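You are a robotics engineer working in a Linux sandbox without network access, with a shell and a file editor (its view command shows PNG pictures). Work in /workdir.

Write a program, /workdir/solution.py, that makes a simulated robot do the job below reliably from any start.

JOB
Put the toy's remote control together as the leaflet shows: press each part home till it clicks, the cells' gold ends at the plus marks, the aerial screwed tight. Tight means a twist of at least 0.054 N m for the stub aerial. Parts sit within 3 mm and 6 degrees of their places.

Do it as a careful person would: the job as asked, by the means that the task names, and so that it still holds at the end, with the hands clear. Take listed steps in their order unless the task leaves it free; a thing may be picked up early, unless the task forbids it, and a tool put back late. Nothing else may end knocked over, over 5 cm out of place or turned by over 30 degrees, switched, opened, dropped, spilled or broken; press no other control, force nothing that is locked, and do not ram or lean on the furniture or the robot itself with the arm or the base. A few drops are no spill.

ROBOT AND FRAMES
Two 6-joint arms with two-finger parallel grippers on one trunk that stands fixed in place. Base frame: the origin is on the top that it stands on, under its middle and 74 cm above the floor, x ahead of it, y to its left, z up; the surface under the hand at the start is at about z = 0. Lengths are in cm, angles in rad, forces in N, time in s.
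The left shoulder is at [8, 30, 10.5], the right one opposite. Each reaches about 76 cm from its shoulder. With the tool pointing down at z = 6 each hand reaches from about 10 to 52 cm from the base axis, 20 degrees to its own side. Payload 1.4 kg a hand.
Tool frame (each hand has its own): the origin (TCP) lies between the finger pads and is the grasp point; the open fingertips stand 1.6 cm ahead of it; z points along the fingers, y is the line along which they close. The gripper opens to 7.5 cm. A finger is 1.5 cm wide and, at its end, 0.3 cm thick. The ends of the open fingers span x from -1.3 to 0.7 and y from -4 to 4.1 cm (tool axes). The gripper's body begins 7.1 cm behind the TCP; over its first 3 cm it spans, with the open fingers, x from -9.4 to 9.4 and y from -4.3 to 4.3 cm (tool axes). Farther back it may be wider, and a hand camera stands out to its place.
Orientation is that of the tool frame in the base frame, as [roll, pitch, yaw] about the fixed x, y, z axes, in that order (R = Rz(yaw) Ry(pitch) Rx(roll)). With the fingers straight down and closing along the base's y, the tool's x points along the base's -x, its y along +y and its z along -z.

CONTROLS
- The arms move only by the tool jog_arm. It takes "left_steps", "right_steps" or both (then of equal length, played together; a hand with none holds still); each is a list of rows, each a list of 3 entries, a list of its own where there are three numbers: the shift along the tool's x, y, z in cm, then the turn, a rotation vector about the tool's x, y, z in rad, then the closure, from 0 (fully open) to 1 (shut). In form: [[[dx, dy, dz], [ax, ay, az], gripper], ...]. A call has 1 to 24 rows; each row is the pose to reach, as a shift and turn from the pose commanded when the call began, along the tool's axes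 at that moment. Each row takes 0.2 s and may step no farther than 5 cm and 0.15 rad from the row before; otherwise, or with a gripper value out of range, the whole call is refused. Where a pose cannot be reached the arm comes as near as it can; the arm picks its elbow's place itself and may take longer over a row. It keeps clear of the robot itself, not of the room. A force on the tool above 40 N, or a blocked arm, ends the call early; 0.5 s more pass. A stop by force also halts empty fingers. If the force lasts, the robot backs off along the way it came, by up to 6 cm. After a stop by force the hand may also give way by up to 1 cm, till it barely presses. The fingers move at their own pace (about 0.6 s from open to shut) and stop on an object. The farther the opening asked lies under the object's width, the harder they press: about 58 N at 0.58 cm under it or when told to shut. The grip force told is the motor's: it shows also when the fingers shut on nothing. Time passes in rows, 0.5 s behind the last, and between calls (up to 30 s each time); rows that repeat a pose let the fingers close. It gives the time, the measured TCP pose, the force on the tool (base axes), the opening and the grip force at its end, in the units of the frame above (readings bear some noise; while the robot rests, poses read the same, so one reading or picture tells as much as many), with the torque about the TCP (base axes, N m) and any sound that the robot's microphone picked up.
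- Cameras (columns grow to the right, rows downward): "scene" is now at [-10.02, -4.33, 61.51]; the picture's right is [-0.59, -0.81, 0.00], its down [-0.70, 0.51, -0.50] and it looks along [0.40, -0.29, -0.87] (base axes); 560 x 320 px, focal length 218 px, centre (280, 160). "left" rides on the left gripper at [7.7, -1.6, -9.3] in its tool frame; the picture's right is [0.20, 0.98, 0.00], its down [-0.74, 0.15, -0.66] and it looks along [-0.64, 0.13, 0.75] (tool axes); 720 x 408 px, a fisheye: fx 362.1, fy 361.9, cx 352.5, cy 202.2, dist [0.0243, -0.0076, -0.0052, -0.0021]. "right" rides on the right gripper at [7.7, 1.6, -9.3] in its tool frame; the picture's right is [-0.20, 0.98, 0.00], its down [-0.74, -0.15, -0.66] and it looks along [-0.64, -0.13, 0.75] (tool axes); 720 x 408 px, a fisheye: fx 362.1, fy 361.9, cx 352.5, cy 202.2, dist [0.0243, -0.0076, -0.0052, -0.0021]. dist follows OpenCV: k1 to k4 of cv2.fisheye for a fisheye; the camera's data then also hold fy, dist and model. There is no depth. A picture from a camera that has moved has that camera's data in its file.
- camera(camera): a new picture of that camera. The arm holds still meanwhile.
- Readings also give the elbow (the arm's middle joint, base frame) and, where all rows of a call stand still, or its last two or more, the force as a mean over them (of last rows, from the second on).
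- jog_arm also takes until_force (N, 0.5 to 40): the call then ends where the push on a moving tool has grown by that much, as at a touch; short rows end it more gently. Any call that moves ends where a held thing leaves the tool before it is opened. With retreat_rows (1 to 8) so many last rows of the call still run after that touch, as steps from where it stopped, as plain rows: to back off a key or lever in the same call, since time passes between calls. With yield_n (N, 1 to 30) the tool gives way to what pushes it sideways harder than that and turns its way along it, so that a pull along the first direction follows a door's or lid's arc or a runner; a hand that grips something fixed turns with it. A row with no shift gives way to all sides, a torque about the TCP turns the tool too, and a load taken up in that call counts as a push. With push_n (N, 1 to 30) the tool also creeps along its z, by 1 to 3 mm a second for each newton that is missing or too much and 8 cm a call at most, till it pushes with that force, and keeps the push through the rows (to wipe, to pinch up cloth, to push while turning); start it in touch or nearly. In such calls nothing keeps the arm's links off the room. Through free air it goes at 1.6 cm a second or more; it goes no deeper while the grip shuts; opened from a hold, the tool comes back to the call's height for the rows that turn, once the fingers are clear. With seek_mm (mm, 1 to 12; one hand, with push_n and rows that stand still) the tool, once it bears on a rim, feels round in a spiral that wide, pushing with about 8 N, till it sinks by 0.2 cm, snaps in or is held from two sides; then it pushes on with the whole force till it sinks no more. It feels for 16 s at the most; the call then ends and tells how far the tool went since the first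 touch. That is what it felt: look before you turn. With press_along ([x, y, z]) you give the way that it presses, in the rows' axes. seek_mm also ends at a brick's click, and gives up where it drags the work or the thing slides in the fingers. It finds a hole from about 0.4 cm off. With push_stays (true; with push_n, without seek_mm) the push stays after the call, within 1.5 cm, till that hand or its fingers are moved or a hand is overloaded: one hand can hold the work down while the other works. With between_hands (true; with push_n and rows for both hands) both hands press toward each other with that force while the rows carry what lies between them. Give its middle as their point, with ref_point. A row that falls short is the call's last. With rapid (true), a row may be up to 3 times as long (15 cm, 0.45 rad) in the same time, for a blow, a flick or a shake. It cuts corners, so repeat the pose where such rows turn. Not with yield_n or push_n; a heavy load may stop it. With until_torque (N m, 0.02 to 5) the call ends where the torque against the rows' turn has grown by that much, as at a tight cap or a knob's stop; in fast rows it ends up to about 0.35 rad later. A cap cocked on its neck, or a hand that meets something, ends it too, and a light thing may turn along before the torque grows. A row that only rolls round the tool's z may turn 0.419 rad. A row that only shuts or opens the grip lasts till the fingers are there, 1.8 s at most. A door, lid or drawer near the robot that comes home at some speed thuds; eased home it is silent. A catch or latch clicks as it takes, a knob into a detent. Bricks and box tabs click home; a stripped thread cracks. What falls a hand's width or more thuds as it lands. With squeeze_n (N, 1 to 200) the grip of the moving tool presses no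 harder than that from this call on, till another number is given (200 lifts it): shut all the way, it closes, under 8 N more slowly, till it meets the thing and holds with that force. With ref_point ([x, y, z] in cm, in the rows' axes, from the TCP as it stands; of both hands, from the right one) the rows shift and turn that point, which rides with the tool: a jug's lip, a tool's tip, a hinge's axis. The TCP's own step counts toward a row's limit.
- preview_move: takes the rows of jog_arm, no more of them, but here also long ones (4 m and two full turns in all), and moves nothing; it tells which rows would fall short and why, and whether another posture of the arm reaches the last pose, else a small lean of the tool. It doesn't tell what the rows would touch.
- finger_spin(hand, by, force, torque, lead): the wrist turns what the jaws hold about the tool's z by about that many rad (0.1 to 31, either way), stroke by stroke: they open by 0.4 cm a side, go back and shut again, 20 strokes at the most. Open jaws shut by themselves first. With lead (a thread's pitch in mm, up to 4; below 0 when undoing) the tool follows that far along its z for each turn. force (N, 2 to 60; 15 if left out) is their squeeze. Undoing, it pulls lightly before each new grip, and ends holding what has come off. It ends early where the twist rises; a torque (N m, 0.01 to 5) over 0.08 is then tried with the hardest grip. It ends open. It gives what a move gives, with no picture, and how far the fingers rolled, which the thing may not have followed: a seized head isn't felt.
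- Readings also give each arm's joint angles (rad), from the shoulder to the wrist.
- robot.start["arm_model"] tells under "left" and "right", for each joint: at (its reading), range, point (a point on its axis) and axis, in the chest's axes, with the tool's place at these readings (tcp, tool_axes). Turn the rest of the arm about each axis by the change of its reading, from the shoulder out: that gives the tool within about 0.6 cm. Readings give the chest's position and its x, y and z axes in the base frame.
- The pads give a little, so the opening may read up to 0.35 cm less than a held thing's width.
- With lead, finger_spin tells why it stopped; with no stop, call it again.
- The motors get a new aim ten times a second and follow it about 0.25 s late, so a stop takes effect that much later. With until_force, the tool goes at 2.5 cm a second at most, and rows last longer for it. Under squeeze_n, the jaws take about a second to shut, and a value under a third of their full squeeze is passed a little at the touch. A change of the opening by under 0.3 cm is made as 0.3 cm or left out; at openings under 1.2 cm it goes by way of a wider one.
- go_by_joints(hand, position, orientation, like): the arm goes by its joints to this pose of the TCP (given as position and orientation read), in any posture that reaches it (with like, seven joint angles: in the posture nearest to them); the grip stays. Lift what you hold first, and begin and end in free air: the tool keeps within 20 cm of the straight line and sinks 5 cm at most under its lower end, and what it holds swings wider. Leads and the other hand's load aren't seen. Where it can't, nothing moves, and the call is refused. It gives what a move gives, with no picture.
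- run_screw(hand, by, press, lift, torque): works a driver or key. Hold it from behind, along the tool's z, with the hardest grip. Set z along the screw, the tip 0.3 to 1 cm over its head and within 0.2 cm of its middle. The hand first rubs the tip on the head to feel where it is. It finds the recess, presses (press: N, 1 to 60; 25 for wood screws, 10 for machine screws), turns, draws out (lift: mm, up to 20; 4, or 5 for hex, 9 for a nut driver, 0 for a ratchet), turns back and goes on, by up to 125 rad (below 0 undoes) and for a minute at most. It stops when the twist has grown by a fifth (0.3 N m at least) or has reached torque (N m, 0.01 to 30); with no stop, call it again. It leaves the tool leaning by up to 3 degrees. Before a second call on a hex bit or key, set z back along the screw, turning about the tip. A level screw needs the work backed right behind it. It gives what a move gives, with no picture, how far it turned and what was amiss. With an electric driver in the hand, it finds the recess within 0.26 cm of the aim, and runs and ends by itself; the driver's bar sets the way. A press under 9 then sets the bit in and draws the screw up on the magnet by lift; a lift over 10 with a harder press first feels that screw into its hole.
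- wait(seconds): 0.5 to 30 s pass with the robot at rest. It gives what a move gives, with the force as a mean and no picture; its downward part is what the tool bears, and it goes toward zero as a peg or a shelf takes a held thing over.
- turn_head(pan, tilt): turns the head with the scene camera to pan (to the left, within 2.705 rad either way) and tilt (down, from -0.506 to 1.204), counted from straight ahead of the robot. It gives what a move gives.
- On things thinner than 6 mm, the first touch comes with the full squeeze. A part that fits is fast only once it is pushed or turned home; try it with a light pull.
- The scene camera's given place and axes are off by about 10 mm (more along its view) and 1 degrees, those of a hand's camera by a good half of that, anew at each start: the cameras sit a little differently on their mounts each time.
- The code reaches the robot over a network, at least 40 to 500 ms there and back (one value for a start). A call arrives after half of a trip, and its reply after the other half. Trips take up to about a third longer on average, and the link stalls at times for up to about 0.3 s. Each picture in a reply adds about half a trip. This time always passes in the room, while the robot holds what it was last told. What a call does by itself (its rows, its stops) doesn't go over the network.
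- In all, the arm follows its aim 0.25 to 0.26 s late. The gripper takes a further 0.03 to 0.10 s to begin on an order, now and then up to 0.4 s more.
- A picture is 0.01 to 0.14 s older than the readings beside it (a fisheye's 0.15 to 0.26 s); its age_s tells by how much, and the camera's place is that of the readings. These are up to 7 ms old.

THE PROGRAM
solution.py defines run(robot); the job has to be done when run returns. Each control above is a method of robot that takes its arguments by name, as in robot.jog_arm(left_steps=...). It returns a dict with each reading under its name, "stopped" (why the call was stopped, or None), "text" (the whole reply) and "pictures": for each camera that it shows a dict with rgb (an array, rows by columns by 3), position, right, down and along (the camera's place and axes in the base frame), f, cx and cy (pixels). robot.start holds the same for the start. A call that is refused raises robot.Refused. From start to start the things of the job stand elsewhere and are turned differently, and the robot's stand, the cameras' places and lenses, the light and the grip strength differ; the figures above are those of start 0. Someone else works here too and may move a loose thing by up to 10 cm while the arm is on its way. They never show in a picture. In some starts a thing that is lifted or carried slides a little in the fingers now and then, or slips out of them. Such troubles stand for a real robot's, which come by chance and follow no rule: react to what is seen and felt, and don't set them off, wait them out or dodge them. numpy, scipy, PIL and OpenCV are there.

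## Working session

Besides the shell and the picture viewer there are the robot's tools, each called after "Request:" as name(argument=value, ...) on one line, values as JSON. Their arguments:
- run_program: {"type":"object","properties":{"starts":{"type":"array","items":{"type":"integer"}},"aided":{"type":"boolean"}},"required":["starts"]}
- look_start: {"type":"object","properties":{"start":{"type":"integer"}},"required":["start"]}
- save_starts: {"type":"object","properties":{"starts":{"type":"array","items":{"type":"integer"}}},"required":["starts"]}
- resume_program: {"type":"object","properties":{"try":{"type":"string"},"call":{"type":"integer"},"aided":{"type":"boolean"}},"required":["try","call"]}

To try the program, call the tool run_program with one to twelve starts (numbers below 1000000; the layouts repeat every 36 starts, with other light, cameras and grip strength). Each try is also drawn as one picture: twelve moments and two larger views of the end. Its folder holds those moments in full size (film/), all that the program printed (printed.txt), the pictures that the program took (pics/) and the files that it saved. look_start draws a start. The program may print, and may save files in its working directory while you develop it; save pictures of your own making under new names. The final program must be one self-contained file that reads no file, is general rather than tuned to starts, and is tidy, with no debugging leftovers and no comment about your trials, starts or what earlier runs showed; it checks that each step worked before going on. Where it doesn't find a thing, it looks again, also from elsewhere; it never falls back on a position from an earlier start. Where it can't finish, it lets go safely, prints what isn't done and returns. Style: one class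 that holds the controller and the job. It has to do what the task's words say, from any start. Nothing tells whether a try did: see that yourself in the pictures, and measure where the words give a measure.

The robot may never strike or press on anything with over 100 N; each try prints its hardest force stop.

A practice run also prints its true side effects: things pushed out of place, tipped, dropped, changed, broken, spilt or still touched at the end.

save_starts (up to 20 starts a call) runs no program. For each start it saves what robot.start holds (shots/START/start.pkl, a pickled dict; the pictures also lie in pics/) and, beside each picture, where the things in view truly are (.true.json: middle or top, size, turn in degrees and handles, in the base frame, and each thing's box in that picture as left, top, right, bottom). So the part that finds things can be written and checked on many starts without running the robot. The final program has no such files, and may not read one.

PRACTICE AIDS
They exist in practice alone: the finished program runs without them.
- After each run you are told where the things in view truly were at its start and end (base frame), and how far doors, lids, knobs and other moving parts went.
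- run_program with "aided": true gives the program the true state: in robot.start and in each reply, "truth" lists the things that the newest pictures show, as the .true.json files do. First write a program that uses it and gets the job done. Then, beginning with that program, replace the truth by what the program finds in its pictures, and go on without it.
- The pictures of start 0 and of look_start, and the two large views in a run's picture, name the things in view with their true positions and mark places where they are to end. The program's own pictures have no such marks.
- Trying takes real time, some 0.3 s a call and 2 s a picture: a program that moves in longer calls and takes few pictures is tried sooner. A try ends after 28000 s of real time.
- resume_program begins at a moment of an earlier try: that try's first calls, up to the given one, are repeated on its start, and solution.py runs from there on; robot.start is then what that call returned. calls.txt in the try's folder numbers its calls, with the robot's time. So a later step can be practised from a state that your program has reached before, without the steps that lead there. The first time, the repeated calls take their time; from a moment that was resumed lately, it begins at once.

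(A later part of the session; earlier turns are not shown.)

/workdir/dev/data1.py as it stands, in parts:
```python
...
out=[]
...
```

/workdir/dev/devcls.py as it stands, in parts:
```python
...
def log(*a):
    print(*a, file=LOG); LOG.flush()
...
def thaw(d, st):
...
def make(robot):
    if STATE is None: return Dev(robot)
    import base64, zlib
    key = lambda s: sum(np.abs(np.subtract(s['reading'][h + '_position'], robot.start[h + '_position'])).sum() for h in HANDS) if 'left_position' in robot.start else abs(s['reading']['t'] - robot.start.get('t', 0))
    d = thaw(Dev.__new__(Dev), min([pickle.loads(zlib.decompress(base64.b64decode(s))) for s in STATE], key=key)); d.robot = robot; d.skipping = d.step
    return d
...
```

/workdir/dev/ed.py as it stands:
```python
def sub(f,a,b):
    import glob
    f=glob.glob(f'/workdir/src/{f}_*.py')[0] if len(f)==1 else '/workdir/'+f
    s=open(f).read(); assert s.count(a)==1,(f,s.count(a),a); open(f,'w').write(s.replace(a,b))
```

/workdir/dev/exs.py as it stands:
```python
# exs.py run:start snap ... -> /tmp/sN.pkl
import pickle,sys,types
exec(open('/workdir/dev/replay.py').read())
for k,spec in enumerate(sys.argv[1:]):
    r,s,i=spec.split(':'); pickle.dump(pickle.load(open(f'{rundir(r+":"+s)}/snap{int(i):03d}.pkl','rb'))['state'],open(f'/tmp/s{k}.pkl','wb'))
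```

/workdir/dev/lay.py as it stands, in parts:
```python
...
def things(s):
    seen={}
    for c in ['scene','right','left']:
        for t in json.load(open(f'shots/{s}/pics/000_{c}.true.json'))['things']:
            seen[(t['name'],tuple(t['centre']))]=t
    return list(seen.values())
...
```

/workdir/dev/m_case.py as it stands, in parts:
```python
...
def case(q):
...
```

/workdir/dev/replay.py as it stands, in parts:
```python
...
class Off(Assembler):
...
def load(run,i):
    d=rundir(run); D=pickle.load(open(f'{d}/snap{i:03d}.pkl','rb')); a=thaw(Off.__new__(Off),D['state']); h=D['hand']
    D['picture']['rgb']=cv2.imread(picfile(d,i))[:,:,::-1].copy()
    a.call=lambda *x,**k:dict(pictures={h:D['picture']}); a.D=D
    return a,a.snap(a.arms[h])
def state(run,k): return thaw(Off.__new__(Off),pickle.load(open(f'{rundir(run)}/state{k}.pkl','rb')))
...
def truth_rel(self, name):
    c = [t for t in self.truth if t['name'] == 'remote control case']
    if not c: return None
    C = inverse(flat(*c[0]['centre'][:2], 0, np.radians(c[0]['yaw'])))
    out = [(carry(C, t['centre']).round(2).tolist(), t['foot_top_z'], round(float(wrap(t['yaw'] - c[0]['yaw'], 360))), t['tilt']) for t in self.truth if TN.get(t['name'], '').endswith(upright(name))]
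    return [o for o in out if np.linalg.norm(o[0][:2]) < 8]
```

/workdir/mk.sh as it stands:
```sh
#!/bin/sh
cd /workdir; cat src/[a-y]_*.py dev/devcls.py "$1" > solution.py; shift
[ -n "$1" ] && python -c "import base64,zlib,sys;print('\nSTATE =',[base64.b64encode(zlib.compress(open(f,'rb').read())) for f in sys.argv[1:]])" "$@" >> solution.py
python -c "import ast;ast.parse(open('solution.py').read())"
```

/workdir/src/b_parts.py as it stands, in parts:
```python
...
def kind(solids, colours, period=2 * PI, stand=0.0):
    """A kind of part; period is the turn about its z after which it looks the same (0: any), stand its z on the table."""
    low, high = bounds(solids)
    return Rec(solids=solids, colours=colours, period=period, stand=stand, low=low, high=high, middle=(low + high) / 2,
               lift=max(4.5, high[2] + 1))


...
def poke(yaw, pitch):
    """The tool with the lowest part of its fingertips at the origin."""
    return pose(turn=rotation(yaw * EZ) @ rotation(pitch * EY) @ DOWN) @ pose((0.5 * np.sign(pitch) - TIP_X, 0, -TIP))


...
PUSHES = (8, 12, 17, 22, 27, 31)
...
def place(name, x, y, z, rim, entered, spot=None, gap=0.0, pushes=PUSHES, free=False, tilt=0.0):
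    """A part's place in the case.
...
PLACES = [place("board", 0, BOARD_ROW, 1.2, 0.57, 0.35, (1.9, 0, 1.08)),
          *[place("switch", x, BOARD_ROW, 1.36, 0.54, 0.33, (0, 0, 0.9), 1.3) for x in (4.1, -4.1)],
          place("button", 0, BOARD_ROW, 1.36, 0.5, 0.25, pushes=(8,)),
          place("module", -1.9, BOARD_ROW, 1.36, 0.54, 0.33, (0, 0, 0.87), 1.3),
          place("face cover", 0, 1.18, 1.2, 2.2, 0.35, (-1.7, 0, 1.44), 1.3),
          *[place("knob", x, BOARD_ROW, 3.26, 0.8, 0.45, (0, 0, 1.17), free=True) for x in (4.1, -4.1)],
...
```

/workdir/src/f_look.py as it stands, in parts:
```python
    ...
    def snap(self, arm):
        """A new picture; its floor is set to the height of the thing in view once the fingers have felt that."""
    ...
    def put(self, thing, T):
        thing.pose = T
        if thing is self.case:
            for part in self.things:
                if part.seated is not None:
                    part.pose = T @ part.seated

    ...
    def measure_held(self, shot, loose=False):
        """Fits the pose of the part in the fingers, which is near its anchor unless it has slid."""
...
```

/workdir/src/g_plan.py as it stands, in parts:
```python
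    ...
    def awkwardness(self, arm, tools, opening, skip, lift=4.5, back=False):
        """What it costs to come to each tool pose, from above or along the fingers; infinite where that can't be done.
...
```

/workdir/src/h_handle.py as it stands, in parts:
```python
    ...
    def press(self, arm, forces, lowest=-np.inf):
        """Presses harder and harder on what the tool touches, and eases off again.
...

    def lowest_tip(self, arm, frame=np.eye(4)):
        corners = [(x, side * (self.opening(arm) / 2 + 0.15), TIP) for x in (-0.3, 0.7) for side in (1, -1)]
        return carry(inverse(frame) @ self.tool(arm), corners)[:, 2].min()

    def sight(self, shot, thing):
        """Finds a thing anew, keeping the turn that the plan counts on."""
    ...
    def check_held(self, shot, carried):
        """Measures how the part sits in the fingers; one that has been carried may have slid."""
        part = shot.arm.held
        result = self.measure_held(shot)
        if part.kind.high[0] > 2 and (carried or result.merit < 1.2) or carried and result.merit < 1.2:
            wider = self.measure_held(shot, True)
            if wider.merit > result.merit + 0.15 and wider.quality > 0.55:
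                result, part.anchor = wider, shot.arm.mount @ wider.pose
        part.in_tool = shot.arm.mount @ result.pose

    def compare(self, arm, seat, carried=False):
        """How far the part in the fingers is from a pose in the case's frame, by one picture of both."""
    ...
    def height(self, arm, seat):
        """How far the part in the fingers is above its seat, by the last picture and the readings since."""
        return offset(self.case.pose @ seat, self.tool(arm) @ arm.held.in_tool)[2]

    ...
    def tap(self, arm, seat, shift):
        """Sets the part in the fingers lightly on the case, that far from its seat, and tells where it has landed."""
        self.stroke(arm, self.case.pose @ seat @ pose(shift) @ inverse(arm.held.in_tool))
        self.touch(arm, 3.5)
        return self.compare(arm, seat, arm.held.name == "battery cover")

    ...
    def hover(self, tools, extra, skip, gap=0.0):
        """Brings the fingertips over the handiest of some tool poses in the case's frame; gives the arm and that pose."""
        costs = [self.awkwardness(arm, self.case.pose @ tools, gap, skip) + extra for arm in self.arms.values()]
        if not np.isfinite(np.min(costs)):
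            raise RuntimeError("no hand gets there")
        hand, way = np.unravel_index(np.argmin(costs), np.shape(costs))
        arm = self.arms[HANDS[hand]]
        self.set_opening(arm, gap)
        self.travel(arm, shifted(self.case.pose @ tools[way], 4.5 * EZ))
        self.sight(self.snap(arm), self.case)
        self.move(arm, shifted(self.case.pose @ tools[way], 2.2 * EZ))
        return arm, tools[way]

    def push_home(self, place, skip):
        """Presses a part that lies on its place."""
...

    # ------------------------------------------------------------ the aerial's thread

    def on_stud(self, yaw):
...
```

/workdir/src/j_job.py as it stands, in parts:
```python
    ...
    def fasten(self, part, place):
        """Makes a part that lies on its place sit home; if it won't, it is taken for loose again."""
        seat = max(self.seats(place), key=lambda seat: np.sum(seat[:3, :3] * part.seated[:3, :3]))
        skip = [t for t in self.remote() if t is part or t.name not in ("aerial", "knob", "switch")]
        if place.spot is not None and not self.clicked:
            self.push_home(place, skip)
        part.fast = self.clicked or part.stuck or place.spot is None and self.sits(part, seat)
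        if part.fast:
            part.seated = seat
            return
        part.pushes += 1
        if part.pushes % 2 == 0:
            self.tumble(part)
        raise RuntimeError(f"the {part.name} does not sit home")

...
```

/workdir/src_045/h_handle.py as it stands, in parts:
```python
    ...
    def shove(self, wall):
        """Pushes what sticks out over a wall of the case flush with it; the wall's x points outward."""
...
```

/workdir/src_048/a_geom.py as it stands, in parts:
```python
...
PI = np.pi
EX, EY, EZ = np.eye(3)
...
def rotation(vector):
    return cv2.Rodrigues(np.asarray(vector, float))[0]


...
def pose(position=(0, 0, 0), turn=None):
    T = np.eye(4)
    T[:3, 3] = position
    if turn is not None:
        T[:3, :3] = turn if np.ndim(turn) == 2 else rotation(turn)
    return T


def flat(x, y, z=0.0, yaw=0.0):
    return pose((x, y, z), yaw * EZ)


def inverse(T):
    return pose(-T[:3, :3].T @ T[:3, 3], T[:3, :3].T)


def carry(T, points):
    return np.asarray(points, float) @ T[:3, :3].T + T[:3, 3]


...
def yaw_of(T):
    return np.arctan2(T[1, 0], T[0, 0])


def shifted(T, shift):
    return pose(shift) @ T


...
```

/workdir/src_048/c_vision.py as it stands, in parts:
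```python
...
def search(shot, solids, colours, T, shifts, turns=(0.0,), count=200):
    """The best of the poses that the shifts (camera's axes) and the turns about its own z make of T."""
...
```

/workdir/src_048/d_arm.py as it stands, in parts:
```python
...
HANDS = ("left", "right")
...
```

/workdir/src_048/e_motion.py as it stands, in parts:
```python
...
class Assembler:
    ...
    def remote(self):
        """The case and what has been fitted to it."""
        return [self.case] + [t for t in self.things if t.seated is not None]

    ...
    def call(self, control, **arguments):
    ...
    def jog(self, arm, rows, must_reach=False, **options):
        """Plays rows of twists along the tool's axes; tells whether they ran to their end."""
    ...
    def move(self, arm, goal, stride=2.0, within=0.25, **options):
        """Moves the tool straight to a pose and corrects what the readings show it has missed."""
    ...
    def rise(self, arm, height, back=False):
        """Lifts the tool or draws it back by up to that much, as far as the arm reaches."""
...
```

```bash
cd /workdir; export OMP_NUM_THREADS=1; cat dev/ed.py; python /tmp/t17.py 2>&1 | tail -32 | cut -c1-160; awk '/STEP 16/{f=1} f' runs/049_start159/log.txt | grep -v "bias\|held\| loc" | cut -c1-150 | sed -n 8,60p
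```

```text
def sub(f,a,b):
    import glob
    f=glob.glob(f'/workdir/src/{f}_*.py')[0] if len(f)==1 else '/workdir/'+f
    s=open(f).read(); assert s.count(a)==1,(f,s.count(a),a); open(f,'w').write(s.replace(a,b))
47:139 1036 tap (np.float64(0.02), np.float64(-0.04), np.float64(1.64), np.float64(-0.0)) fit q0.85 [0.0, 0.03, -0.14] [0.2, 6.3, -0.9] tip z 2.46 yaw -0.44 OK 
47:140 905 tap (np.float64(-0.08), np.float64(-0.04), np.float64(1.78), np.float64(0.2)) fit q0.89 [0.0, -0.03, 0.3] [-2.4, 3.9, -0.5] tip z 2.64 yaw -0.23 OK [
47:143 1028 tap (np.float64(-0.07), np.float64(-0.01), np.float64(1.74), np.float64(-0.1)) fit q0.94 [0.02, -0.02, -0.34] [3.1, 0.5, -0.2] tip z 2.72 yaw -0.23 
48:144 982 tap (np.float64(0.01), np.float64(-0.01), np.float64(1.58), np.float64(0.1)) fit q0.84 [-0.06, -0.1, -0.17] [-0.9, -1.8, -0.8] tip z 2.62 yaw -30.1 O
48:145 983 tap (np.float64(0.04), np.float64(-0.01), np.float64(1.74), np.float64(-0.1)) fit q0.80 [-0.0, 0.01, -0.35] [-0.5, 4.2, -0.9] tip z 2.54 yaw -0.24 OK
48:146 965 tap (np.float64(0.05), np.float64(0.0), np.float64(1.75), np.float64(-0.1)) fit q0.55 [0.05, 0.02, -0.35] [-4.0, 1.9, 0.7] tip z 2.36 yaw 0.08 OK ['1
48:147 954 tap (np.float64(-0.07), np.float64(0.01), np.float64(1.89), np.float64(0.1)) fit q0.90 [0.0, 0.08, -0.17] [2.3, 4.4, -0.9] tip z 2.58 yaw -0.45 OK ['
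48:148 999 tap (np.float64(0.02), np.float64(-0.04), np.float64(1.7), np.float64(0.2)) fit q0.78 [0.0, 0.2, -0.24] [7.2, 2.6, -0.6] tip z 2.41 yaw -0.21 OK ['17
48:149 1110 tap (np.float64(0.12), np.float64(-0.03), np.float64(1.89), np.float64(-0.1)) fit q0.97 [0.0, 0.07, -0.11] [1.7, -1.7, 0.0] tip z 2.63 yaw 0.31 OK [
48:150 1031 tap (np.float64(-0.02), np.float64(-0.01), np.float64(1.83), np.float64(-0.2)) fit q0.91 [0.0, -0.09, -0.1] [-3.4, 0.9, 0.4] tip z 2.53 yaw -0.14 OK
48:151 1000 tap (np.float64(-0.05), np.float64(-0.05), np.float64(1.81), np.float64(0.2)) fit q0.92 [-0.0, -0.02, -0.08] [-0.3, -0.3, -0.1] tip z 2.57 yaw 0.08 
48:152 1190 tap (np.float64(0.03), np.float64(-0.03), np.float64(1.75), np.float64(-0.1)) fit q0.91 [0.0, -0.06, -0.1] [-2.6, 2.4, 0.7] tip z 2.52 yaw -0.11 OK 
48:153 890 tap (np.float64(-0.06), np.float64(0.0), np.float64(1.46), np.float64(0.0)) fit q0.83 [-0.0, -0.05, -0.52] [-2.3, 1.9, 1.0] tip z 2.55 yaw 0.08 OK ['
48:154 868 tap (np.float64(-0.03), np.float64(0.01), np.float64(1.81), np.float64(-0.1)) fit q0.81 [-0.0, -0.08, -0.17] [-5.7, 0.1, 0.2] tip z 2.49 yaw 0.09 OK 
48:155 961 tap (np.float64(0.02), np.float64(-0.05), np.float64(2.02), np.float64(-0.1)) fit q0.79 [-0.04, 0.1, -0.32] [3.4, 1.1, 0.6] tip z 2.6 yaw 0.17 OK ['1
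49:156 966 tap (np.float64(-0.06), np.float64(-0.02), np.float64(1.96), np.float64(-0.1)) fit q0.00 [-0.0, 0.1, -0.0] [3.5, -0.0, 0.6] tip z 2.5 yaw -0.02 OK ['
49:157 992 tap (np.float64(0.05), np.float64(-0.04), np.float64(2.07), np.float64(0.1)) fit q0.67 [-0.0, -0.01, 0.25] [2.5, 7.4, 0.7] tip z 3.05 yaw 0.04 -- []
49:157 1012 tap None fit q0.84 [0.38, -0.11, -0.04] [-2.7, -0.2, 0.1] tip z 3.15 yaw -29.54 -- []
49:157 1185 tap (np.float64(0.01), np.float64(-0.04), np.float64(1.67), np.float64(-0.3)) fit q0.75 [-0.0, -0.02, -0.28] [-3.1, -1.1, -0.1] tip z 2.52 yaw -0.11
49:158 880 tap (np.float64(-0.03), np.float64(-0.01), np.float64(1.71), np.float64(0.1)) fit q0.09 [0.06, 0.04, -0.03] [0.7, 0.1, 0.2] tip z 2.52 yaw -0.36 OK [
49:159 992 tap (np.float64(-0.0), np.float64(-0.03), np.float64(1.76), np.float64(-0.2)) fit q0.95 [-0.0, -0.18, -0.27] [-0.4, -1.0, -0.7] tip z 2.78 yaw 0.01 -
49:159 1016 tap None fit q0.94 [-0.0, -0.19, -0.03] [1.0, -1.3, -0.5] tip z 2.85 yaw 0.51 OK ['7.9']
49:160 1081 tap (np.float64(0.05), np.float64(-0.05), np.float64(1.73), np.float64(0.2)) fit q0.93 [-0.0, 0.17, -0.17] [6.4, 2.1, -0.9] tip z 2.53 yaw -0.24 OK 
49:161 1137 tap (np.float64(0.06), np.float64(-0.06), np.float64(1.76), np.float64(-0.1)) fit q0.86 [-0.0, -0.03, -0.12] [-1.9, 1.4, 0.8] tip z 3.02 yaw -0.05 -
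49:161 1160 tap None fit q0.93 [-0.01, 0.07, -0.29] [1.6, 0.4, 0.4] tip z 3.07 yaw 0.09 -- []
49:161 1263 tap (np.float64(-0.05), np.float64(-0.11), np.float64(1.73), np.float64(0.0)) fit q0.89 [0.0, 0.26, -0.25] [9.0, 3.0, -0.6] tip z 2.36 yaw 0.26 OK [
49:162 939 tap (np.float64(0.03), np.float64(-0.02), np.float64(1.69), np.float64(0.5)) fit q0.88 [0.0, -0.03, -0.07] [-1.2, -1.0, 0.1] tip z 3.03 yaw -0.06 -- 
49:162 962 tap None fit q0.93 [-0.0, -0.02, -0.06] [-0.9, -0.5, 0.2] tip z 3.03 yaw -0.24 -- []
49:162 1034 tap (np.float64(-0.06), np.float64(-0.04), np.float64(1.94), np.float64(-0.1)) fit q0.95 [0.0, -0.22, -0.52] [-0.4, -7.9, 2.1] tip z 2.31 yaw 0.03 -
49:163 876 tap (np.float64(0.01), np.float64(-0.04), np.float64(2.05), np.float64(-0.2)) fit q0.77 [-0.02, -0.05, -0.14] [-4.1, -0.1, 0.5] tip z 2.55 yaw 0.23 O
49:167 923 tap (np.float64(-0.08), np.float64(-0.02), np.float64(1.69), np.float64(-0.1)) fit q0.93 [-0.0, 0.03, -0.11] [0.5, 3.2, 1.0] tip z 2.99 yaw 0.41 -- [
49:167 948 tap None fit q0.87 [-0.0, 0.01, 0.18] [-2.2, 2.7, -0.6] tip z 2.56 yaw -0.01 OK ['20.6']
   plan c945 ('battery cover', 'right', (0.4590158417754143), (0.0), None)
   touch c956 2.78 -10.54 -0.14 179.67 0.02 -168.3 F 0.3 0.7 4.6 o 4.0
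   floor c956 0.0751055635354696
   grip c960 2.27 52.9 [-0.5, -0.6, -0.4]
   hold c960 [0.01, -0.1, 0.0] [-0.0, 0.0, -0.2]
   miss c964 [-0.01, -0.1, 0.42] [0.2, 0.0, -0.4]
   miss c966 [0.03, -0.1, 0.05] [-0.5, 0.0, 0.2]
   miss c968 [0.05, -0.1, 0.4] [-0.1, 0.0, 0.2]
   miss c970 [0.03, -0.04, 0.39] [0.1, -0.2, 0.2]
   touch c972 -0.03 -2.05 1.91 0.0 -0.12 179.93 F -0.7 0.3 4.2 o 2.27
   miss c973 [0.07, 0.04, 0.58] [-0.5, -0.8, 0.2]
   TAP c973 -0.07 -1.96 1.78 -0.46 -0.84 -179.83 F -0.7 0.3 4.2 o 2.27
      truth [([0.0, -1.94, 2.5], [1.9, 3.2], 0, 0)]
   touch c975 0.07 -1.88 1.78 -0.06 0.04 179.9 F 0.3 0.2 5.1 o 2.27
   miss c976 [-0.13, 0.03, 0.56] [-0.1, -0.0, -0.1]
   TAP c976 0.13 -1.95 1.76 -0.09 -0.0 179.85 F 0.3 0.2 5.1 o 2.27
      truth [([0.2, -1.9, 2.5], [1.8, 3.2], 0, 1)]
   touch c978 -0.04 -1.94 1.71 -0.38 0.11 179.96 F -1.5 -2.0 5.1 o 2.27
   miss c979 [0.0, 0.03, 0.56] [-0.3, 0.3, -0.2]
   TAP c979 -0.0 -1.95 1.76 -0.35 0.32 179.8 F -1.5 -2.0 5.1 o 2.27
      truth [([0.02, -2.04, 2.5], [1.8, 3.2], 0, 1)]
   tips c990 [0.13, -0.13, -1.19] [0.2, 0.5, -0.1]
   tips c992 [0.04, 0.08, -0.73] [-0.2, 0.2, -0.0]
   touch c994 -0.07 -1.84 2.78 -179.94 -0.33 0.01 F -0.6 0.5 4.8 o 0.0
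   press c995 -0.13 -1.9 2.69 -179.65 -0.22 0.12 F -0.6 -1.1 9.3 o 0.0
   press c996 -0.21 -1.92 2.65 -179.7 -0.22 0.13 F -0.1 0.6 14.5 o 0.0
   press c997 -0.12 -2.0 2.61 -179.94 -0.27 0.07 F 0.1 1.0 19.8 o 0.0
   press c998 -0.18 -2.12 2.48 179.78 -0.21 0.14 F -0.5 0.5 23.4 o 0.0
   press c999 -0.22 -2.32 2.07 178.75 -0.18 0.18 F -0.7 -0.3 26.6 o 0.0
   press c1000 -0.19 -2.36 2.03 178.75 -0.18 0.12 F 0.0 0.2 30.4 o 0.0
   press c1001 -0.05 -2.01 2.82 -179.83 -0.73 -0.01 F 0.2 -1.2 0.9 o 0.0
   TROUBLE c1003 the battery cover does not sit home
      at fasten:2211 < fit_part:2253
   tips c1016 [-0.09, 0.0, -1.07] [0.1, -0.2, -0.5]
   touch c1017 -0.26 -1.92 2.85 -179.81 0.16 0.51 F -0.3 1.6 2.5 o 0.0
   !! c1018 None ['heard: snap']
   press c1018 -0.44 -1.98 2.39 179.74 0.63 0.54 F -0.9 -0.3 7.9 o 0.0
   press c1019 -0.39 -1.94 2.51 -179.92 0.45 0.64 F 0.7 -0.4 1.0 o 0.0
DONE battery cover calls 104 cpu 11 t 1560 [([0.05, -2.14, 2.2], [1.2, 3.1], -1, 3)]
END 1022
```

```bash
cd /workdir; export OMP_NUM_THREADS=1; python - <<'EOF'
exec(open('dev/ed.py').read())
sub('h','''    def lowest_tip(self''','''    def rub(self, arm, shift):
        """Drags what the fingertips bear on by a level shift."""
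        goal = self.tool(arm)[:3, 3] + shift
        for _ in range(3):
            tool = self.tool(arm)
            left = (goal - tool[:3, 3]) * (1, 1, 0)
            if np.linalg.norm(left) < 0.07 or self.clicked:
                break
            rows = np.outer(np.linspace(0, 1, 9)[1:], np.r_[left @ tool[:3, :3], 0, 0, 0])
            self.jog(arm, rows, True, push_n=3, press_along=(-tool[2, :3]).tolist())

    def lowest_tip(self''')
EOF
cat > dev/x_rub.py <<'EOF'
def run(robot):
    d = make(robot); d.reading = robot.start; arm = d.busy; d.state(arm, 'start'); d.pressing = True
    def look():
        d.call('camera', camera=arm.hand); c = [t for t in d.truth if 'case' in t['name']]
        log('   truth', d.truth_rel('battery cover'), c and (c[0]['centre'], c[0]['yaw'])); return d.truth_rel('battery cover')[0][0]
    x = look()[0]; R = d.case.pose[:3, :3]
    d.rub(arm, R @ (0, 0.2, 0)); look()
    d.rub(arm, R @ (-x - 0.2 * np.sign(x), 0, 0)); look()
    d.rub(arm, R @ (0.3 * np.sign(x), 0, 0)); look()
    d.press(arm, PUSHES, 2.09); look()
    d.rise(arm, 3); look()
    log('END')
EOF
python dev/exs.py 49:162:939 49:157:992 49:161:1137; ./mk.sh dev/x_rub.py /tmp/s0.pkl /tmp/s1.pkl /tmp/s2.pkl
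```

```text
(no output)
```

Request:
resume_program(try="049_start162", call=940, aided=true)

```text
start 162: the program ran to its end; ended at 1614 s after 24 calls; force stops 0; side effects: none; picture: runs/053_start162/film.png
truly, at the start (base frame, cm): remote control case middle [33.5, -24.6, 1.7], turned 157.0 degrees; battery cell middle [43.2, 7.7, 0.7], turned -108.0 degrees; battery cell middle [46.7, -3.3, 0.7], turned 102.0 degrees; circuit board middle [21.5, 14.7, 2.0], turned -69.0 degrees; lever switch middle [13.8, -13.8, 1.0], turned -92.0 degrees; lever switch middle [30.2, -54.6, 1.0], turned -8.0 degrees; radio module middle [14.7, -49.3, 0.5], turned -92.0 degrees; face cover middle [29.2, -39.2, 0.7], turned -125.0 degrees; lever knob middle [30.1, -8.4, 0.6], turned 108.0 degrees; lever knob middle [29.7, -49.7, 0.6], turned 33.0 degrees; stub aerial middle [18.1, 6.1, 4.2], turned -69.0 degrees; battery cover middle [39.4, -8.2, 0.6], turned -88.0 degrees; remote control leaflet middle [59.4, -10.2, 13.3], turned -90.0 degrees; parts rest middle [18.9, 12.6, 0.8], turned -69.0 degrees; core pin holder middle [31.0, 61.5, 1.0], turned -90.0 degrees
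truly, at the end (base frame, cm): remote control case middle [24.9, -3.0, 1.7], turned -155.0 degrees; horn button middle [25.4, -4.0, 2.2], turned 119.0 degrees; battery cell middle [26.6, -0.1, 1.4], turned -155.0 degrees; lever switch middle [21.7, -5.8, 2.7], turned -155.0 degrees; lever switch middle [29.1, -2.3, 2.7], turned -154.0 degrees; face cover middle [25.4, -4.1, 1.9], turned -155.0 degrees; lever knob middle [21.7, -5.8, 3.9], turned -46.0 degrees; lever knob middle [29.1, -2.3, 3.9], turned 124.0 degrees; stub aerial middle [19.2, -6.9, 6.3], turned -72.0 degrees; battery cover middle [24.1, -1.2, 2.0], turned -155.0 degrees; parts rest middle [18.9, 12.6, 0.8], turned -69.0 degrees; remote control leaflet middle [59.4, -10.2, 13.3], turned -90.0 degrees; core pin holder middle [31.0, 61.5, 1.0], turned -90.0 degrees
```

Request:
resume_program(try="049_start161", call=1138, aided=true)

```text
start 161: the program ran to its end; ended at 1983 s after 24 calls; force stops 0; side effects: none; picture: runs/054_start161/film.png
truly, at the start (base frame, cm): remote control case middle [24.6, 6.8, 1.7], turned 153.0 degrees; horn button middle [18.9, -6.3, 0.9], turned 147.0 degrees; battery cell middle [20.3, 21.2, 0.7], turned 61.0 degrees; battery cell middle [23.6, 29.2, 0.7], turned -92.0 degrees; circuit board middle [38.9, 23.8, 2.0], turned -124.0 degrees; lever switch middle [9.4, 0.9, 1.0], turned -127.0 degrees; lever switch middle [37.4, -7.8, 1.0], turned -53.0 degrees; radio module middle [-3.0, -18.6, 0.5], turned -91.0 degrees; face cover middle [22.9, -26.4, 0.7], turned -139.0 degrees; lever knob middle [41.9, 0.0, 0.6], turned 156.0 degrees; lever knob middle [32.2, -6.0, 0.6], turned 45.0 degrees; stub aerial middle [30.0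, 21.6, 4.2], turned -124.0 degrees; battery cover middle [6.7, -12.5, 0.6], turned 136.0 degrees; parts rest middle [35.7, 24.7, 0.8], turned -124.0 degrees; remote control leaflet middle [56.9, 6.2, 13.3], turned -89.0 degrees
truly, at the end (base frame, cm): remote control case middle [23.9, 4.6, 1.7], turned 139.0 degrees; horn button middle [23.1, 3.7, 2.2], turned -101.0 degrees; lever switch middle [20.0, 6.4, 2.7], turned -131.0 degrees; lever switch middle [26.3, 1.0, 2.7], turned -40.0 degrees; face cover middle [23.1, 3.7, 1.9], turned 139.0 degrees; lever knob middle [26.3, 1.0, 3.9], turned -36.0 degrees; lever knob middle [20.0, 6.4, 3.9], turned -147.0 degrees; stub aerial middle [18.0, 8.1, 6.3], turned 80.0 degrees; battery cover middle [25.0, 6.2, 2.4], turned -41.0 degrees; parts rest middle [35.7, 24.7, 0.8], turned -124.0 degrees; remote control leaflet middle [56.9, 6.2, 13.3], turned -89.0 degrees
```

Request:
resume_program(try="049_start157", call=993, aided=true)

```text
start 157: the program crashed; ended at 1580 s after 19 calls; force stops 0; side effects: rc door is still touched; picture: runs/055_start157/film.png
truly, at the start (base frame, cm): remote control case middle [32.2, 17.7, 1.7], turned -52.0 degrees; horn button middle [22.0, 7.4, 0.9], turned 101.0 degrees; battery cell middle [16.1, 47.7, 0.7], turned -162.0 degrees; battery cell middle [29.9, 40.5, 1.3], turned -31.0 degrees; circuit board middle [36.3, 42.4, 2.0], turned -98.0 degrees; lever switch middle [18.4, -26.9, 1.0], turned 94.0 degrees; lever switch middle [12.2, 3.6, 1.0], turned -68.0 degrees; radio module middle [32.1, -20.7, 0.5], turned 26.0 degrees; face cover middle [27.4, -1.1, 0.7], turned 3.0 degrees; lever knob middle [43.9, -2.8, 0.6], turned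 143.0 degrees; lever knob middle [38.8, 5.7, 0.6], turned 92.0 degrees; stub aerial middle [29.2, 36.5, 4.2], turned -98.0 degrees; battery cover middle [10.7, 14.5, 0.6], turned 156.0 degrees; parts rest middle [33.0, 41.8, 0.8], turned -98.0 degrees; remote control leaflet middle [59.7, 27.1, 13.3], turned -90.0 degrees
truly, at the end (base frame, cm): remote control case middle [16.4, -11.2, 1.7], turned -3.0 degrees; horn button middle [16.4, -10.0, 2.2], turned -83.0 degrees; lever switch middle [20.5, -10.3, 2.7], turned -3.0 degrees; lever switch middle [12.3, -9.8, 2.7], turned 88.0 degrees; face cover middle [16.4, -10.0, 1.9], turned -3.0 degrees; lever knob middle [20.5, -10.3, 3.9], turned 139.0 degrees; lever knob middle [12.3, -9.8, 3.9], turned -129.0 degrees; stub aerial middle [23.2, -10.4, 6.3], turned 12.0 degrees; battery cover middle [16.6, -13.1, 2.4], turned -3.0 degrees; parts rest middle [33.0, 41.9, 0.8], turned -98.0 degrees; remote control leaflet middle [59.7, 27.1, 13.3], turned -90.0 degrees
Traceback (most recent call last):
  File "solution.py", line 2488, in run
    d.press(arm, PUSHES, 2.09); look()
    ~~~~~~~^^^^^^^^^^^^^^^^^^^
  File "solution.py", line 2453, in press
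    try: return super().press(arm, *a, **k)
                ~~~~~~~~~~~~~^^^^^^^^^^^^^^
  File "solution.py", line 1637, in press
    load = force if self.bear(arm, load, force) else 0
                    ~~~~~~~~~^^^^^^^^^^^^^^^^^^
  File "solution.py", line 1628, in bear
    return self.jog(arm, [offset(poses[0], row) for row in poses[1:]], True)
           ~~~~~~~~^^^^^^^^^^^^^^^^^^^^^^^^^^^^^^^^^^^^^^^^^^^^^^^^^^^^^^^^^
  File "solution.py", line 2456, in jog
    r = super().jog(arm, *a, **k)
  File "solution.py", line 1026, in jog
    raise RuntimeError("a pose is out of reach")
RuntimeError: a pose is out of reach
```

```bash
cd /workdir; for d in runs/05[3-9]*; do echo == $d; cut -c1-130 $d/log.txt; done
```

```text
== runs/053_start162
   start c939 -0.25 -1.96 3.03 179.98 0.09 -0.03 F 0.2 0.5 4.3 o 0.0
   truth [([0.19, -1.96, 2.4], [1.8, 3.0], 0, 0)] ([24.9, -3.0, 1.7], -155.0)
   press c941 -0.29 -1.85 3.02 179.74 0.37 -0.09 F 0.5 1.6 3.7 o 0.0
   press c942 -0.3 -1.84 3.01 179.67 0.66 -0.09 F 0.6 0.9 4.8 o 0.0
   press c943 -0.33 -1.78 3.03 179.45 0.59 -0.09 F 0.0 0.3 2.4 o 0.0
   truth [([0.19, -1.96, 2.4], [1.8, 3.1], 0, 1)] ([24.9, -3.0, 1.7], -155.0)
   press c945 -0.35 -1.78 3.01 179.45 0.48 -0.14 F -1.0 -0.9 3.7 o 0.0
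   press c946 -0.36 -1.76 3.01 179.61 -0.43 0.09 F -2.1 -1.3 3.5 o 0.0
   press c947 -0.39 -1.7 2.99 179.64 -1.11 0.21 F -0.9 -0.3 4.3 o 0.0
   truth [([0.19, -1.96, 2.4], [1.8, 3.1], 0, 2)] ([24.9, -3.0, 1.7], -155.0)
   press c949 -0.38 -1.72 3.0 179.52 -1.0 0.21 F -0.7 0.7 4.8 o 0.0
   press c950 -0.37 -1.78 3.02 179.33 -0.55 0.21 F -0.4 0.9 4.1 o 0.0
   press c951 -0.37 -1.77 3.01 179.01 -0.05 0.21 F 0.2 1.6 4.8 o 0.0
   truth [([0.19, -1.96, 2.4], [1.8, 3.1], 0, 2)] ([24.9, -3.0, 1.7], -155.0)
   press c953 -0.37 -1.76 2.93 179.08 -0.04 0.21 F 0.6 1.5 12.6 o 0.0
   press c954 -0.38 -1.72 2.89 179.07 0.18 0.09 F 1.0 0.5 15.1 o 0.0
   press c955 -0.37 -1.76 2.87 179.31 -0.09 0.21 F -0.8 -0.2 20.3 o 0.0
   press c956 -0.29 -1.7 2.74 179.43 -0.2 0.09 F 0.1 0.8 25.7 o 0.0
   press c957 -0.25 -1.67 2.56 179.61 -0.48 0.21 F -1.5 0.6 28.9 o 0.0
   press c958 -0.14 -1.62 2.3 179.74 -0.71 0.21 F 0.1 0.4 32.3 o 0.0
   press c959 -0.31 -1.75 3.0 178.9 -0.05 0.21 F -1.1 -0.9 3.0 o 0.0
   truth [([0.19, -1.96, 2.4], [1.8, 3.1], 0, 1)] ([24.9, -3.0, 1.7], -155.0)
   truth [([-0.04, -1.97, 2.0], [1.3, 2.6], 0, 0)] ([24.9, -3.0, 1.7], -155.0)
END
== runs/054_start161
   start c1137 -0.14 -1.86 2.99 179.89 -0.27 -0.16 F -0.6 0.2 3.7 o 0.0
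   truth [([0.22, -1.93, 2.4], [1.8, 3.1], -180, 0)] ([23.9, 4.6, 1.7], 139.0)
   press c1139 -0.16 -1.84 2.99 179.6 -0.27 -0.16 F -0.1 0.4 3.1 o 0.0
   press c1140 -0.12 -1.83 2.98 179.08 -0.34 -0.22 F 0.0 1.2 3.7 o 0.0
   press c1141 -0.12 -1.82 2.98 178.86 -0.35 -0.11 F 0.6 -0.1 3.0 o 0.0
   truth [([0.22, -1.93, 2.4], [1.8, 3.1], -180, 1)] ([23.9, 4.6, 1.7], 139.0)
   press c1143 -0.24 -1.83 2.97 178.76 -0.88 -0.18 F -0.4 0.5 4.3 o 0.0
   press c1144 -0.3 -1.82 2.96 178.84 -1.52 -0.14 F -1.2 1.6 4.6 o 0.0
   press c1145 -0.33 -1.8 2.96 178.75 -1.82 0.08 F -0.3 1.6 4.1 o 0.0
   truth [([0.22, -1.93, 2.4], [1.8, 3.1], -180, 1)] ([23.9, 4.6, 1.7], 139.0)
   press c1147 -0.28 -1.8 2.96 178.75 -1.82 0.08 F 0.4 0.5 4.7 o 0.0
   press c1148 -0.12 -1.81 2.95 178.74 -1.81 0.08 F 0.1 -0.2 4.3 o 0.0
   press c1149 -0.08 -1.8 2.95 178.74 -1.81 -0.03 F 0.2 -0.7 4.1 o 0.0
   truth [([0.22, -1.93, 2.4], [1.8, 3.1], -180, 0)] ([23.9, 4.6, 1.7], 139.0)
   press c1151 -0.18 -1.74 2.83 178.83 -1.17 -0.19 F 0.0 0.2 10.8 o 0.0
   press c1152 -0.28 -1.69 2.76 178.77 -1.11 -0.3 F -0.3 -1.2 13.7 o 0.0
   press c1153 -0.27 -1.68 2.7 178.76 -0.99 -0.3 F -1.7 0.4 19.6 o 0.0
   press c1154 -0.28 -1.48 2.52 179.5 -0.86 -0.29 F -1.3 0.4 24.2 o 0.0
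   press c1155 -0.34 -1.31 2.04 -179.93 -0.78 -0.34 F -1.1 0.3 28.1 o 0.0
   press c1156 -0.31 -1.26 1.95 -179.93 -0.67 -0.16 F -1.5 0.2 30.5 o 0.0
   press c1157 -0.25 -1.76 2.97 178.48 -1.18 -0.3 F -1.9 -0.5 2.5 o 0.0
   truth [([0.15, -1.85, 2.4], [1.8, 3.1], -180, 2)] ([23.9, 4.6, 1.7], 139.0)
   truth [([0.22, -1.93, 2.4], [1.8, 3.0], -180, 0)] ([23.9, 4.6, 1.7], 139.0)
END
== runs/055_start157
   start c992 -0.09 -1.93 3.09 179.86 -0.34 0.28 F -1.0 -0.1 4.0 o 0.0
   truth [([0.6, -1.97, 2.5], [1.8, 3.2], 0, 0)] ([16.4, -11.2, 1.7], -3.0)
   press c994 -0.13 -1.92 3.09 179.75 -0.32 0.17 F -1.7 -2.2 4.0 o 0.0
   press c995 -0.14 -1.92 3.08 179.52 -0.3 0.05 F -0.2 -2.1 5.4 o 0.0
   press c996 -0.15 -1.9 3.07 179.06 -0.17 -0.06 F 0.3 -2.3 4.1 o 0.0
   truth [([0.6, -1.97, 2.5], [1.8, 3.2], 0, 0)] ([16.4, -11.2, 1.7], -3.0)
   press c998 -0.39 -1.52 3.09 179.59 -1.51 -0.06 F 0.8 -0.4 2.7 o 0.0
   press c999 -0.82 -1.55 3.05 -179.64 -1.79 0.09 F 2.5 -0.1 4.8 o 0.0
   press c1000 -0.81 -1.58 3.07 -179.24 -1.97 0.14 F 1.3 0.7 3.3 o 0.0
   truth [([0.3, -1.89, 2.4], [1.7, 3.1], 0, 3)] ([16.4, -11.2, 1.7], -3.0)
   press c1002 -0.7 -1.59 3.03 -179.24 -2.01 0.25 F -0.9 0.1 6.1 o 0.0
   press c1003 -0.67 -1.57 3.03 -179.04 -1.39 0.25 F -0.5 -0.4 6.3 o 0.0
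   press c1004 -0.64 -1.56 3.02 -178.99 -1.03 0.29 F -1.1 0.6 6.7 o 0.0
   truth [([0.3, -1.89, 2.4], [1.7, 3.1], 0, 4)] ([16.4, -11.2, 1.7], -3.0)
   press c1006 -0.64 -1.71 3.0 -179.06 -0.83 0.3 F -0.8 0.9 10.5 o 0.0
   press c1007 -0.65 -1.81 2.93 -179.57 -0.93 0.29 F 0.5 -0.6 16.1 o 0.0
   press c1008 -0.64 -2.02 2.82 179.97 -0.95 0.28 F -0.2 -0.7 20.2 o 0.0
   press c1009 -0.58 -2.28 2.65 179.11 -0.97 0.21 F 0.8 0.5 22.8 o 0.0
   press c1010 -0.57 -2.39 2.62 178.77 -1.08 0.19 F 1.4 1.0 29.1 o 0.0
   !! c1011 None ["right hand out of reach, approached as far as the arm can: row 5 (row 5: the arm would meet the robot's body; s
```

```bash
cd /workdir; export OMP_NUM_THREADS=1; cat > /tmp/t22.py <<'EOF'
import re,glob,numpy as np,pickle
exec(open('/workdir/dev/replay.py').read())
rows=[]
for d in sorted(glob.glob('/workdir/runs/04[5789]_start*')):
    L=open(d+'/log.txt').read()
    if 'STEP 16' not in L: continue
    L=L[L.index('STEP 16'):]
    run=f"{int(d.split('/')[-1][:3])}:{d.split('start')[-1]}"
    for m in re.finditer(r'TAP c(\d+) (\S+) (\S+) (\S+) (\S+) (\S+) (\S+) F.*\n\s+truth \[\(\[(\S+), (\S+), (\S+)\], \[(\S+), (\S+)\], (\S+), (\S+)\)\]\n(.*)',L):
        i=int(m.group(1)); v=[float(x) for x in m.groups()[1:14]]; last='touch' not in m.group(15)
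        D=pickle.load(open(f'{d}/snap{i:03d}.pkl','rb')); a=thaw(Off.__new__(Off),D['state']); arm=a.arms[D['hand']]
        cam=carry(inverse(a.case.pose),(a.tool(arm)@arm.mount)[:3,3])
        rows.append((run,i,last,cam.round(1),v))
pickle.dump(rows,open('/tmp/taps.pkl','wb'))
for side in (1,-1):
    R=[r for r in rows if r[3][0]*side>0]; e=np.array([np.subtract(r[4][:3],(r[4][6],r[4][7],r[4][9])) for r in R])
    print(side,len(R),'median',np.median(e,0).round(2),'mad',(1.48*np.median(abs(e-np.median(e,0)),0)).round(2))
    by={}
    for r,x in zip(R,e): by.setdefault(r[0],[]).append(x)
    print('  ',' '.join(f'{k[3:]}:{np.mean(v,0)[0]:.2f}/{np.mean(v,0)[2]:.1f}' for k,v in by.items()))
EOF
python /tmp/t22.py
```

```text
1 46 median [-0.04 -0.02 -0.02] mad [0.05 0.06 0.1 ]
   132:-0.02/0.1 143:-0.04/-0.0 146:0.02/0.1 151:0.01/0.0 152:-0.05/-0.1 153:-0.03/-0.0 156:0.08/0.1 158:0.01/0.0 159:-0.05/-0.1 161:-0.08/-0.2 162:-0.10/-0.0 163:-0.01/0.1
-1 74 median [ 0.01 -0.04  0.02] mad [0.09 0.06 0.07]
   133:0.02/0.1 135:-0.03/0.0 136:-0.06/0.1 138:0.02/-0.0 139:0.11/0.1 140:0.10/-0.0 143:-0.04/0.1 144:0.03/-0.0 145:-0.04/0.0 147:-0.03/0.1 148:0.08/-0.0 149:-0.02/0.0 150:0.04/0.0 151:-0.25/0.3 154:0.05/0.0 155:0.02/0.0 157:-0.21/0.1 160:0.04/-0.0 167:0.17/-0.1
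```

```bash
cd /workdir; export OMP_NUM_THREADS=1; cat > /tmp/t23.py <<'EOF'
import re,glob,numpy as np
for d in sorted(glob.glob('/workdir/runs/04[5789]_start*')):
    L=open(d+'/log.txt').read()
    for m in re.finditer(r' held (\d+) (.*?) \(\) q(\S+) s(\S+) n\d+ d (.*?) open.*\n held \d+ .*?\(True,\) q(\S+) s(\S+) n\d+ d (.*?) open.*\n\s+miss c\d+ (\[.*?\])',L):
        a=float(m.group(3))+float(m.group(4)); b=float(m.group(6))+float(m.group(7))
        if b>a+0.13 and float(m.group(6))>0.55:
            pre=L[:m.start()]; k=len(re.findall(r'miss c',pre[pre.rfind('grip c'):]))
            print(d[-12:-9],d[-3:],m.group(1),m.group(2),'#',k,'%.2f %.2f'%(a,b),m.group(8))
EOF
python /tmp/t23.py | cut -c1-130
```

```text
045 121 324 button # 1 1.09 1.29 [-0.11, -0.01, 0.27] [0.8, 2.4, -0.0]
045 121 746 knob # 1 1.05 1.28 [-0.08, -0.01, 0.18] [0.6, 2.3, 0.0]
045 121 1278 battery cover # 0 1.49 1.76 [-0.24, -0.06, -0.1] [3.1, -0.1, -0.9]
045 124 419 knob # 0 1.13 1.26 [0.13, 0.07, -0.7] [0.4, -2.9, 0.4]
045 124 466 knob # 0 0.84 1.39 [-0.12, -0.02, -0.07] [0.3, 0.1, 0.0]
045 124 507 aerial # 0 1.14 1.53 [0.04, 0.02, -0.43] [1.3, -1.8, -0.3]
045 124 768 cell # 0 1.11 1.29 [0.03, 0.06, 0.31] [-0.0, -0.8, -0.2]
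045 125 598 knob # 0 1.03 1.44 [-0.24, 0.06, 0.03] [-1.4, -10.2, -0.4]
045 125 982 cell # 1 1.37 1.52 [-0.26, 0.04, 0.34] [-0.1, -4.0, 0.6]
045 129 155 switch # 0 0.90 1.44 [-0.11, 0.0, -0.21] [-0.1, 0.0, 0.1]
045 129 439 aerial # 0 0.92 1.52 [0.02, 0.01, -0.45] [1.5, -1.2, -0.1]
045 131 887 face cover # 0 0.83 1.07 [-0.12, -0.02, -0.23] [0.4, 0.0, -0.2]
045 131 1607 battery cover # 0 1.39 1.58 [-0.66, -0.09, 0.29] [2.3, 1.1, -0.4]
047 134 632 knob # 3 1.16 1.31 [-0.15, -0.02, 0.21] [1.1, 0.5, -0.1]
047 135 983 cell # 5 0.97 1.19 [-0.51, -0.1, 0.61] [0.1, -5.1, -0.3]
047 136 292 button # 0 0.60 1.50 [-0.14, -0.08, -0.09] [1.7, 0.9, -0.2]
047 139 956 cell # 0 1.02 1.41 [-0.37, 0.03, 0.17] [-0.1, 1.7, -0.4]
047 142 526 knob # 1 1.05 1.64 [-0.69, -0.17, 0.82] [1.7, -8.8, 0.8]
048 144 242 button # 0 0.69 1.44 [-0.24, -0.11, 0.07] [1.4, 2.1, 0.2]
048 144 425 knob # 0 1.20 1.45 [-0.36, -0.1, 0.46] [0.5, 1.7, 0.0]
048 147 277 button # 0 0.60 1.30 [-0.19, -0.03, -0.07] [0.3, 0.1, 0.1]
048 147 878 cell # 0 1.12 1.34 [-0.05, 0.06, 0.42] [-0.1, 0.2, 0.1]
048 148 480 knob # 0 0.81 1.25 [-0.25, -0.06, 0.1] [0.5, 1.3, 0.1]
048 149 341 button # 0 1.03 1.24 [-0.08, 0.05, 0.36] [-0.2, 1.0, 0.0]
048 149 549 knob # 0 0.74 1.44 [-0.77, -0.2, 1.03] [0.2, 1.1, 0.1]
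048 151 398 knob # 1 1.16 1.36 [-0.19, 0.01, 0.23] [-1.3, 0.0, -0.0]
048 151 453 knob # 3 1.15 1.42 [-0.19, -0.01, 0.26] [-0.3, 1.1, -0.1]
048 152 264 switch # 1 1.05 1.20 [0.1, 0.06, -0.15] [-2.7, -0.8, -1.6]
048 152 676 knob # 1 0.99 1.40 [-0.19, -0.16, 0.05] [-0.8, 1.8, 0.0]
048 154 360 face cover # 0 0.85 1.23 [-0.02, -0.04, 0.39] [2.3, -0.1, -0.2]
048 155 282 button # 0 0.90 1.18 [-0.33, -0.08, 0.19] [1.3, 0.2, 0.2]
049 157 910 cell # 0 1.32 1.48 [-0.29, -0.1, 0.34] [-1.3, -5.3, 0.2]
049 157 972 battery cover # 5 1.47 1.62 [0.7, 0.08, -0.46] [-0.2, -0.3, -0.2]
049 157 975 battery cover # 6 1.40 1.61 [0.75, 0.06, -0.48] [0.4, -0.4, -0.5]
049 161 542 knob # 3 1.19 1.35 [-0.91, 0.23, 1.04] [-0.7, 2.5, -0.3]
049 161 1024 cell # 1 1.18 1.33 [-0.13, 0.05, 0.17] [-0.3, -0.4, 0.4]
049 162 778 cell # 0 0.91 1.07 [-0.3, 0.03, 0.3] [0.0, -3.5, 0.3]
049 164 203 switch # 0 0.69 1.33 [-0.16, -0.01, -0.09] [0.3, -0.6, 0.6]
049 164 805 cell # 0 1.02 1.18 [-0.15, 0.04, 0.2] [0.0, 5.3, 0.3]
049 165 340 face cover # 0 1.03 1.21 [-0.01, 0.03, 0.3] [-2.4, 0.6, 0.0]
```

```bash
cd /workdir; export OMP_NUM_THREADS=1; python - <<'EOF'
exec(open('dev/ed.py').read())
s=open('src/h_handle.py').read(); a=s.index('    def rub('); b=s.index('    def lowest_tip'); open('src/h_handle.py','w').write(s[:a]+s[b:])
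sub('h','''        """Measures how the part sits in the fingers; one that has been carried may have slid."""
        part = shot.arm.held
        result = self.measure_held(shot)
        if part.kind.high[0] > 2 and (carried or result.merit < 1.2) or carried and result.merit < 1.2:
''','''        """Measures how the part sits in the fingers; one that has been carried may have slid.

        A long part fits well even then, so it is sought more widely for as long as it stands out from the case.
        """
        part = shot.arm.held
        result = self.measure_held(shot)
        long, high = part.kind.high[0] > 2, self.height(shot.arm, np.eye(4)) > 4.5
        if long and high or (long or carried) and result.merit < 1.2:
''')
sub('h','''return self.compare(arm, seat, arm.held.name == "battery cover")''','''return self.compare(arm, seat)''')
sub('h','''        costs = [self.awkwardness(arm, self.case.pose @ tools, gap, skip) + extra for arm in self.arms.values()]
''','''        costs = np.add([self.awkwardness(arm, self.case.pose @ tools, gap, skip) for arm in self.arms.values()], extra)
''')
sub('h','''    # ------------------------------------------------------------ the aerial's thread
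''','''    def shove(self, spot, heading, skip):
        """Sweeps the fingertips level into the remote at a spot of its outline, which pushes in what stands out there."""
        ways = np.array([(yaw, lean) for yaw in (PI, PI / 2, -PI / 2) for lean in (0, 0.2, 0.4)])
        tools = np.array([flat(*spot, heading) @ pose(-1.6 * EX, -lean * EY) @ poke(yaw, 0) for yaw, lean in ways])
        ahead = rotation(heading * EZ)[:, 0]
        ends = self.case.pose @ shifted(tools, 1.85 * ahead)
        arm, tool = self.hover(tools, [self.awkwardness(a, ends, 0.0, skip) + ways[:, 1] for a in self.arms.values()], skip)
        self.sight(self.snap(arm), self.case)
        self.move(arm, self.case.pose @ tool, within=0.15)
        self.case.group = None
        self.move(arm, self.case.pose @ shifted(tool, 1.85 * ahead), 0.3)
        self.move(arm, self.case.pose @ shifted(tool, 0.5 * ahead), within=0.6)
        self.rise(arm, 4.5)

    def square_up(self, skip):
        """Pushes the battery cover against the face cover and flush with both its ends, so that it drops onto its pins."""
        for spot, heading in (((0, -3.1, 2.05), PI / 2), ((-7.5, -0.8, 2.05), 0), ((7.5, -0.8, 2.05), PI)):
            self.shove(spot, heading, skip)

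    # ------------------------------------------------------------ the aerial's thread
''')
sub('j','''        if place.spot is not None and not self.clicked:
            self.push_home(place, skip)
''','''        if place.spot is not None and not self.clicked:
            if place.entered is None and part.pushes % 3:
                self.square_up(skip)
            self.push_home(place, skip)
''')
sub('j','''        if part.pushes % 2 == 0:
''','''        if part.pushes % (3 if place.entered is None else 2) == 0:
''')
EOF
cat > /tmp/t24.py <<'EOF'
exec(open('/workdir/dev/replay.py').read())
import re
for d in sorted(glob.glob('/workdir/runs/04[89]_start*')):
    m=re.search(r'STEP 16 battery cover CHECKPOINT (\d+)',open(d+'/log.txt').read())
    if not m: continue
    run=f"{int(d.split('/')[-1][:3])}:{d.split('start')[-1]}"; a=state(run,int(m.group(1))); part=a.things[3]
    part.seated=shifted(PLACES[-1].pose,0.4*EZ); a.put(a.case,a.case.pose)
    skip=[t for t in a.remote() if t is part or t.name not in ("aerial","knob","switch")]; out=[]
    for spot,heading in (((0,-3.1,2.05),PI/2),((-7.5,-0.8,2.05),0),((7.5,-0.8,2.05),PI)):
        ways=np.array([(yaw,lean) for yaw in (PI,PI/2,-PI/2) for lean in (0,0.2,0.4)])
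        tools=np.array([flat(*spot,heading)@pose(-1.6*EX,-lean*EY)@poke(yaw,0) for yaw,lean in ways]); ahead=rotation(heading*EZ)[:,0]
        c=np.array([a.awkwardness(m,a.case.pose@tools,0.,skip)+a.awkwardness(m,a.case.pose@shifted(tools,1.85*ahead),0.,skip)+ways[:,1] for m in a.arms.values()])
        k=np.unravel_index(c.argmin(),c.shape); out.append(f'{c.min():.1f} {HANDS[k[0]][0]}{k[1]} n{np.isfinite(c).sum()}')
    print(run,a.case.pose[:2,3].round(),round(np.degrees(yaw_of(a.case.pose))),out)
EOF
python /tmp/t24.py
```

```text
48:144 [16. -7.] 19 ['0.4 r8 n4', '1.7 r2 n1', '2.4 l2 n2']
48:145 [26. -1.] 23 ['0.2 r1 n7', '0.0 r3 n8', 'inf l0 n0']
48:146 [20.  1.] -10 ['0.0 l0 n9', '0.0 r3 n3', 'inf l0 n0']
48:147 [21. -5.] 15 ['0.4 r2 n5', '0.0 r3 n4', 'inf l0 n0']
48:148 [23. -2.] 109 ['0.0 l0 n8', '0.0 r6 n8', '3.6 l5 n1']
48:149 [15. 16.] -10 ['0.0 l0 n12', '3.0 l0 n3', '2.7 l2 n1']
48:150 [20.  2.] -104 ['0.0 r3 n7', '0.0 l3 n7', '3.6 r5 n1']
48:151 [ 18. -10.] -7 ['0.0 r3 n6', '0.1 r3 n1', '2.0 r2 n1']
48:152 [24.  1.] -5 ['0.0 l0 n8', '0.0 l6 n7', 'inf l0 n0']
48:153 [20.  1.] -9 ['0.0 r3 n5', '0.0 r3 n3', '2.6 r2 n1']
48:154 [20.  0.] -7 ['0.0 r3 n7', '0.0 r3 n3', 'inf l0 n0']
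48:155 [22.  6.] -5 ['0.0 l0 n10', '0.0 l6 n6', 'inf l0 n0']
49:156 [23. -3.] -154 ['0.0 r0 n9', '0.0 l0 n7', 'inf l0 n0']
49:157 [ 16. -12.] -5 ['0.4 r8 n2', 'inf l0 n0', 'inf l0 n0']
49:158 [20.  5.] -11 ['0.0 l0 n8', '0.0 r3 n3', 'inf l0 n0']
49:159 [21.  3.] -12 ['0.0 l0 n7', '0.0 r3 n3', 'inf l0 n0']
49:160 [15.  1.] 46 ['0.0 r0 n10', 'inf l0 n0', '1.5 l2 n2']
49:161 [24.  5.] 140 ['0.0 l0 n7', '0.0 l3 n9', '3.6 l5 n1']
49:162 [24. -3.] -155 ['0.0 r0 n9', '0.0 l0 n8', '4.8 r5 n1']
49:163 [22.  0.] -14 ['0.0 l0 n6', '0.0 l6 n6', 'inf l0 n0']
49:167 [19. -6.] 0 ['0.4 r8 n4', '0.0 r3 n2', 'inf l0 n0']
```

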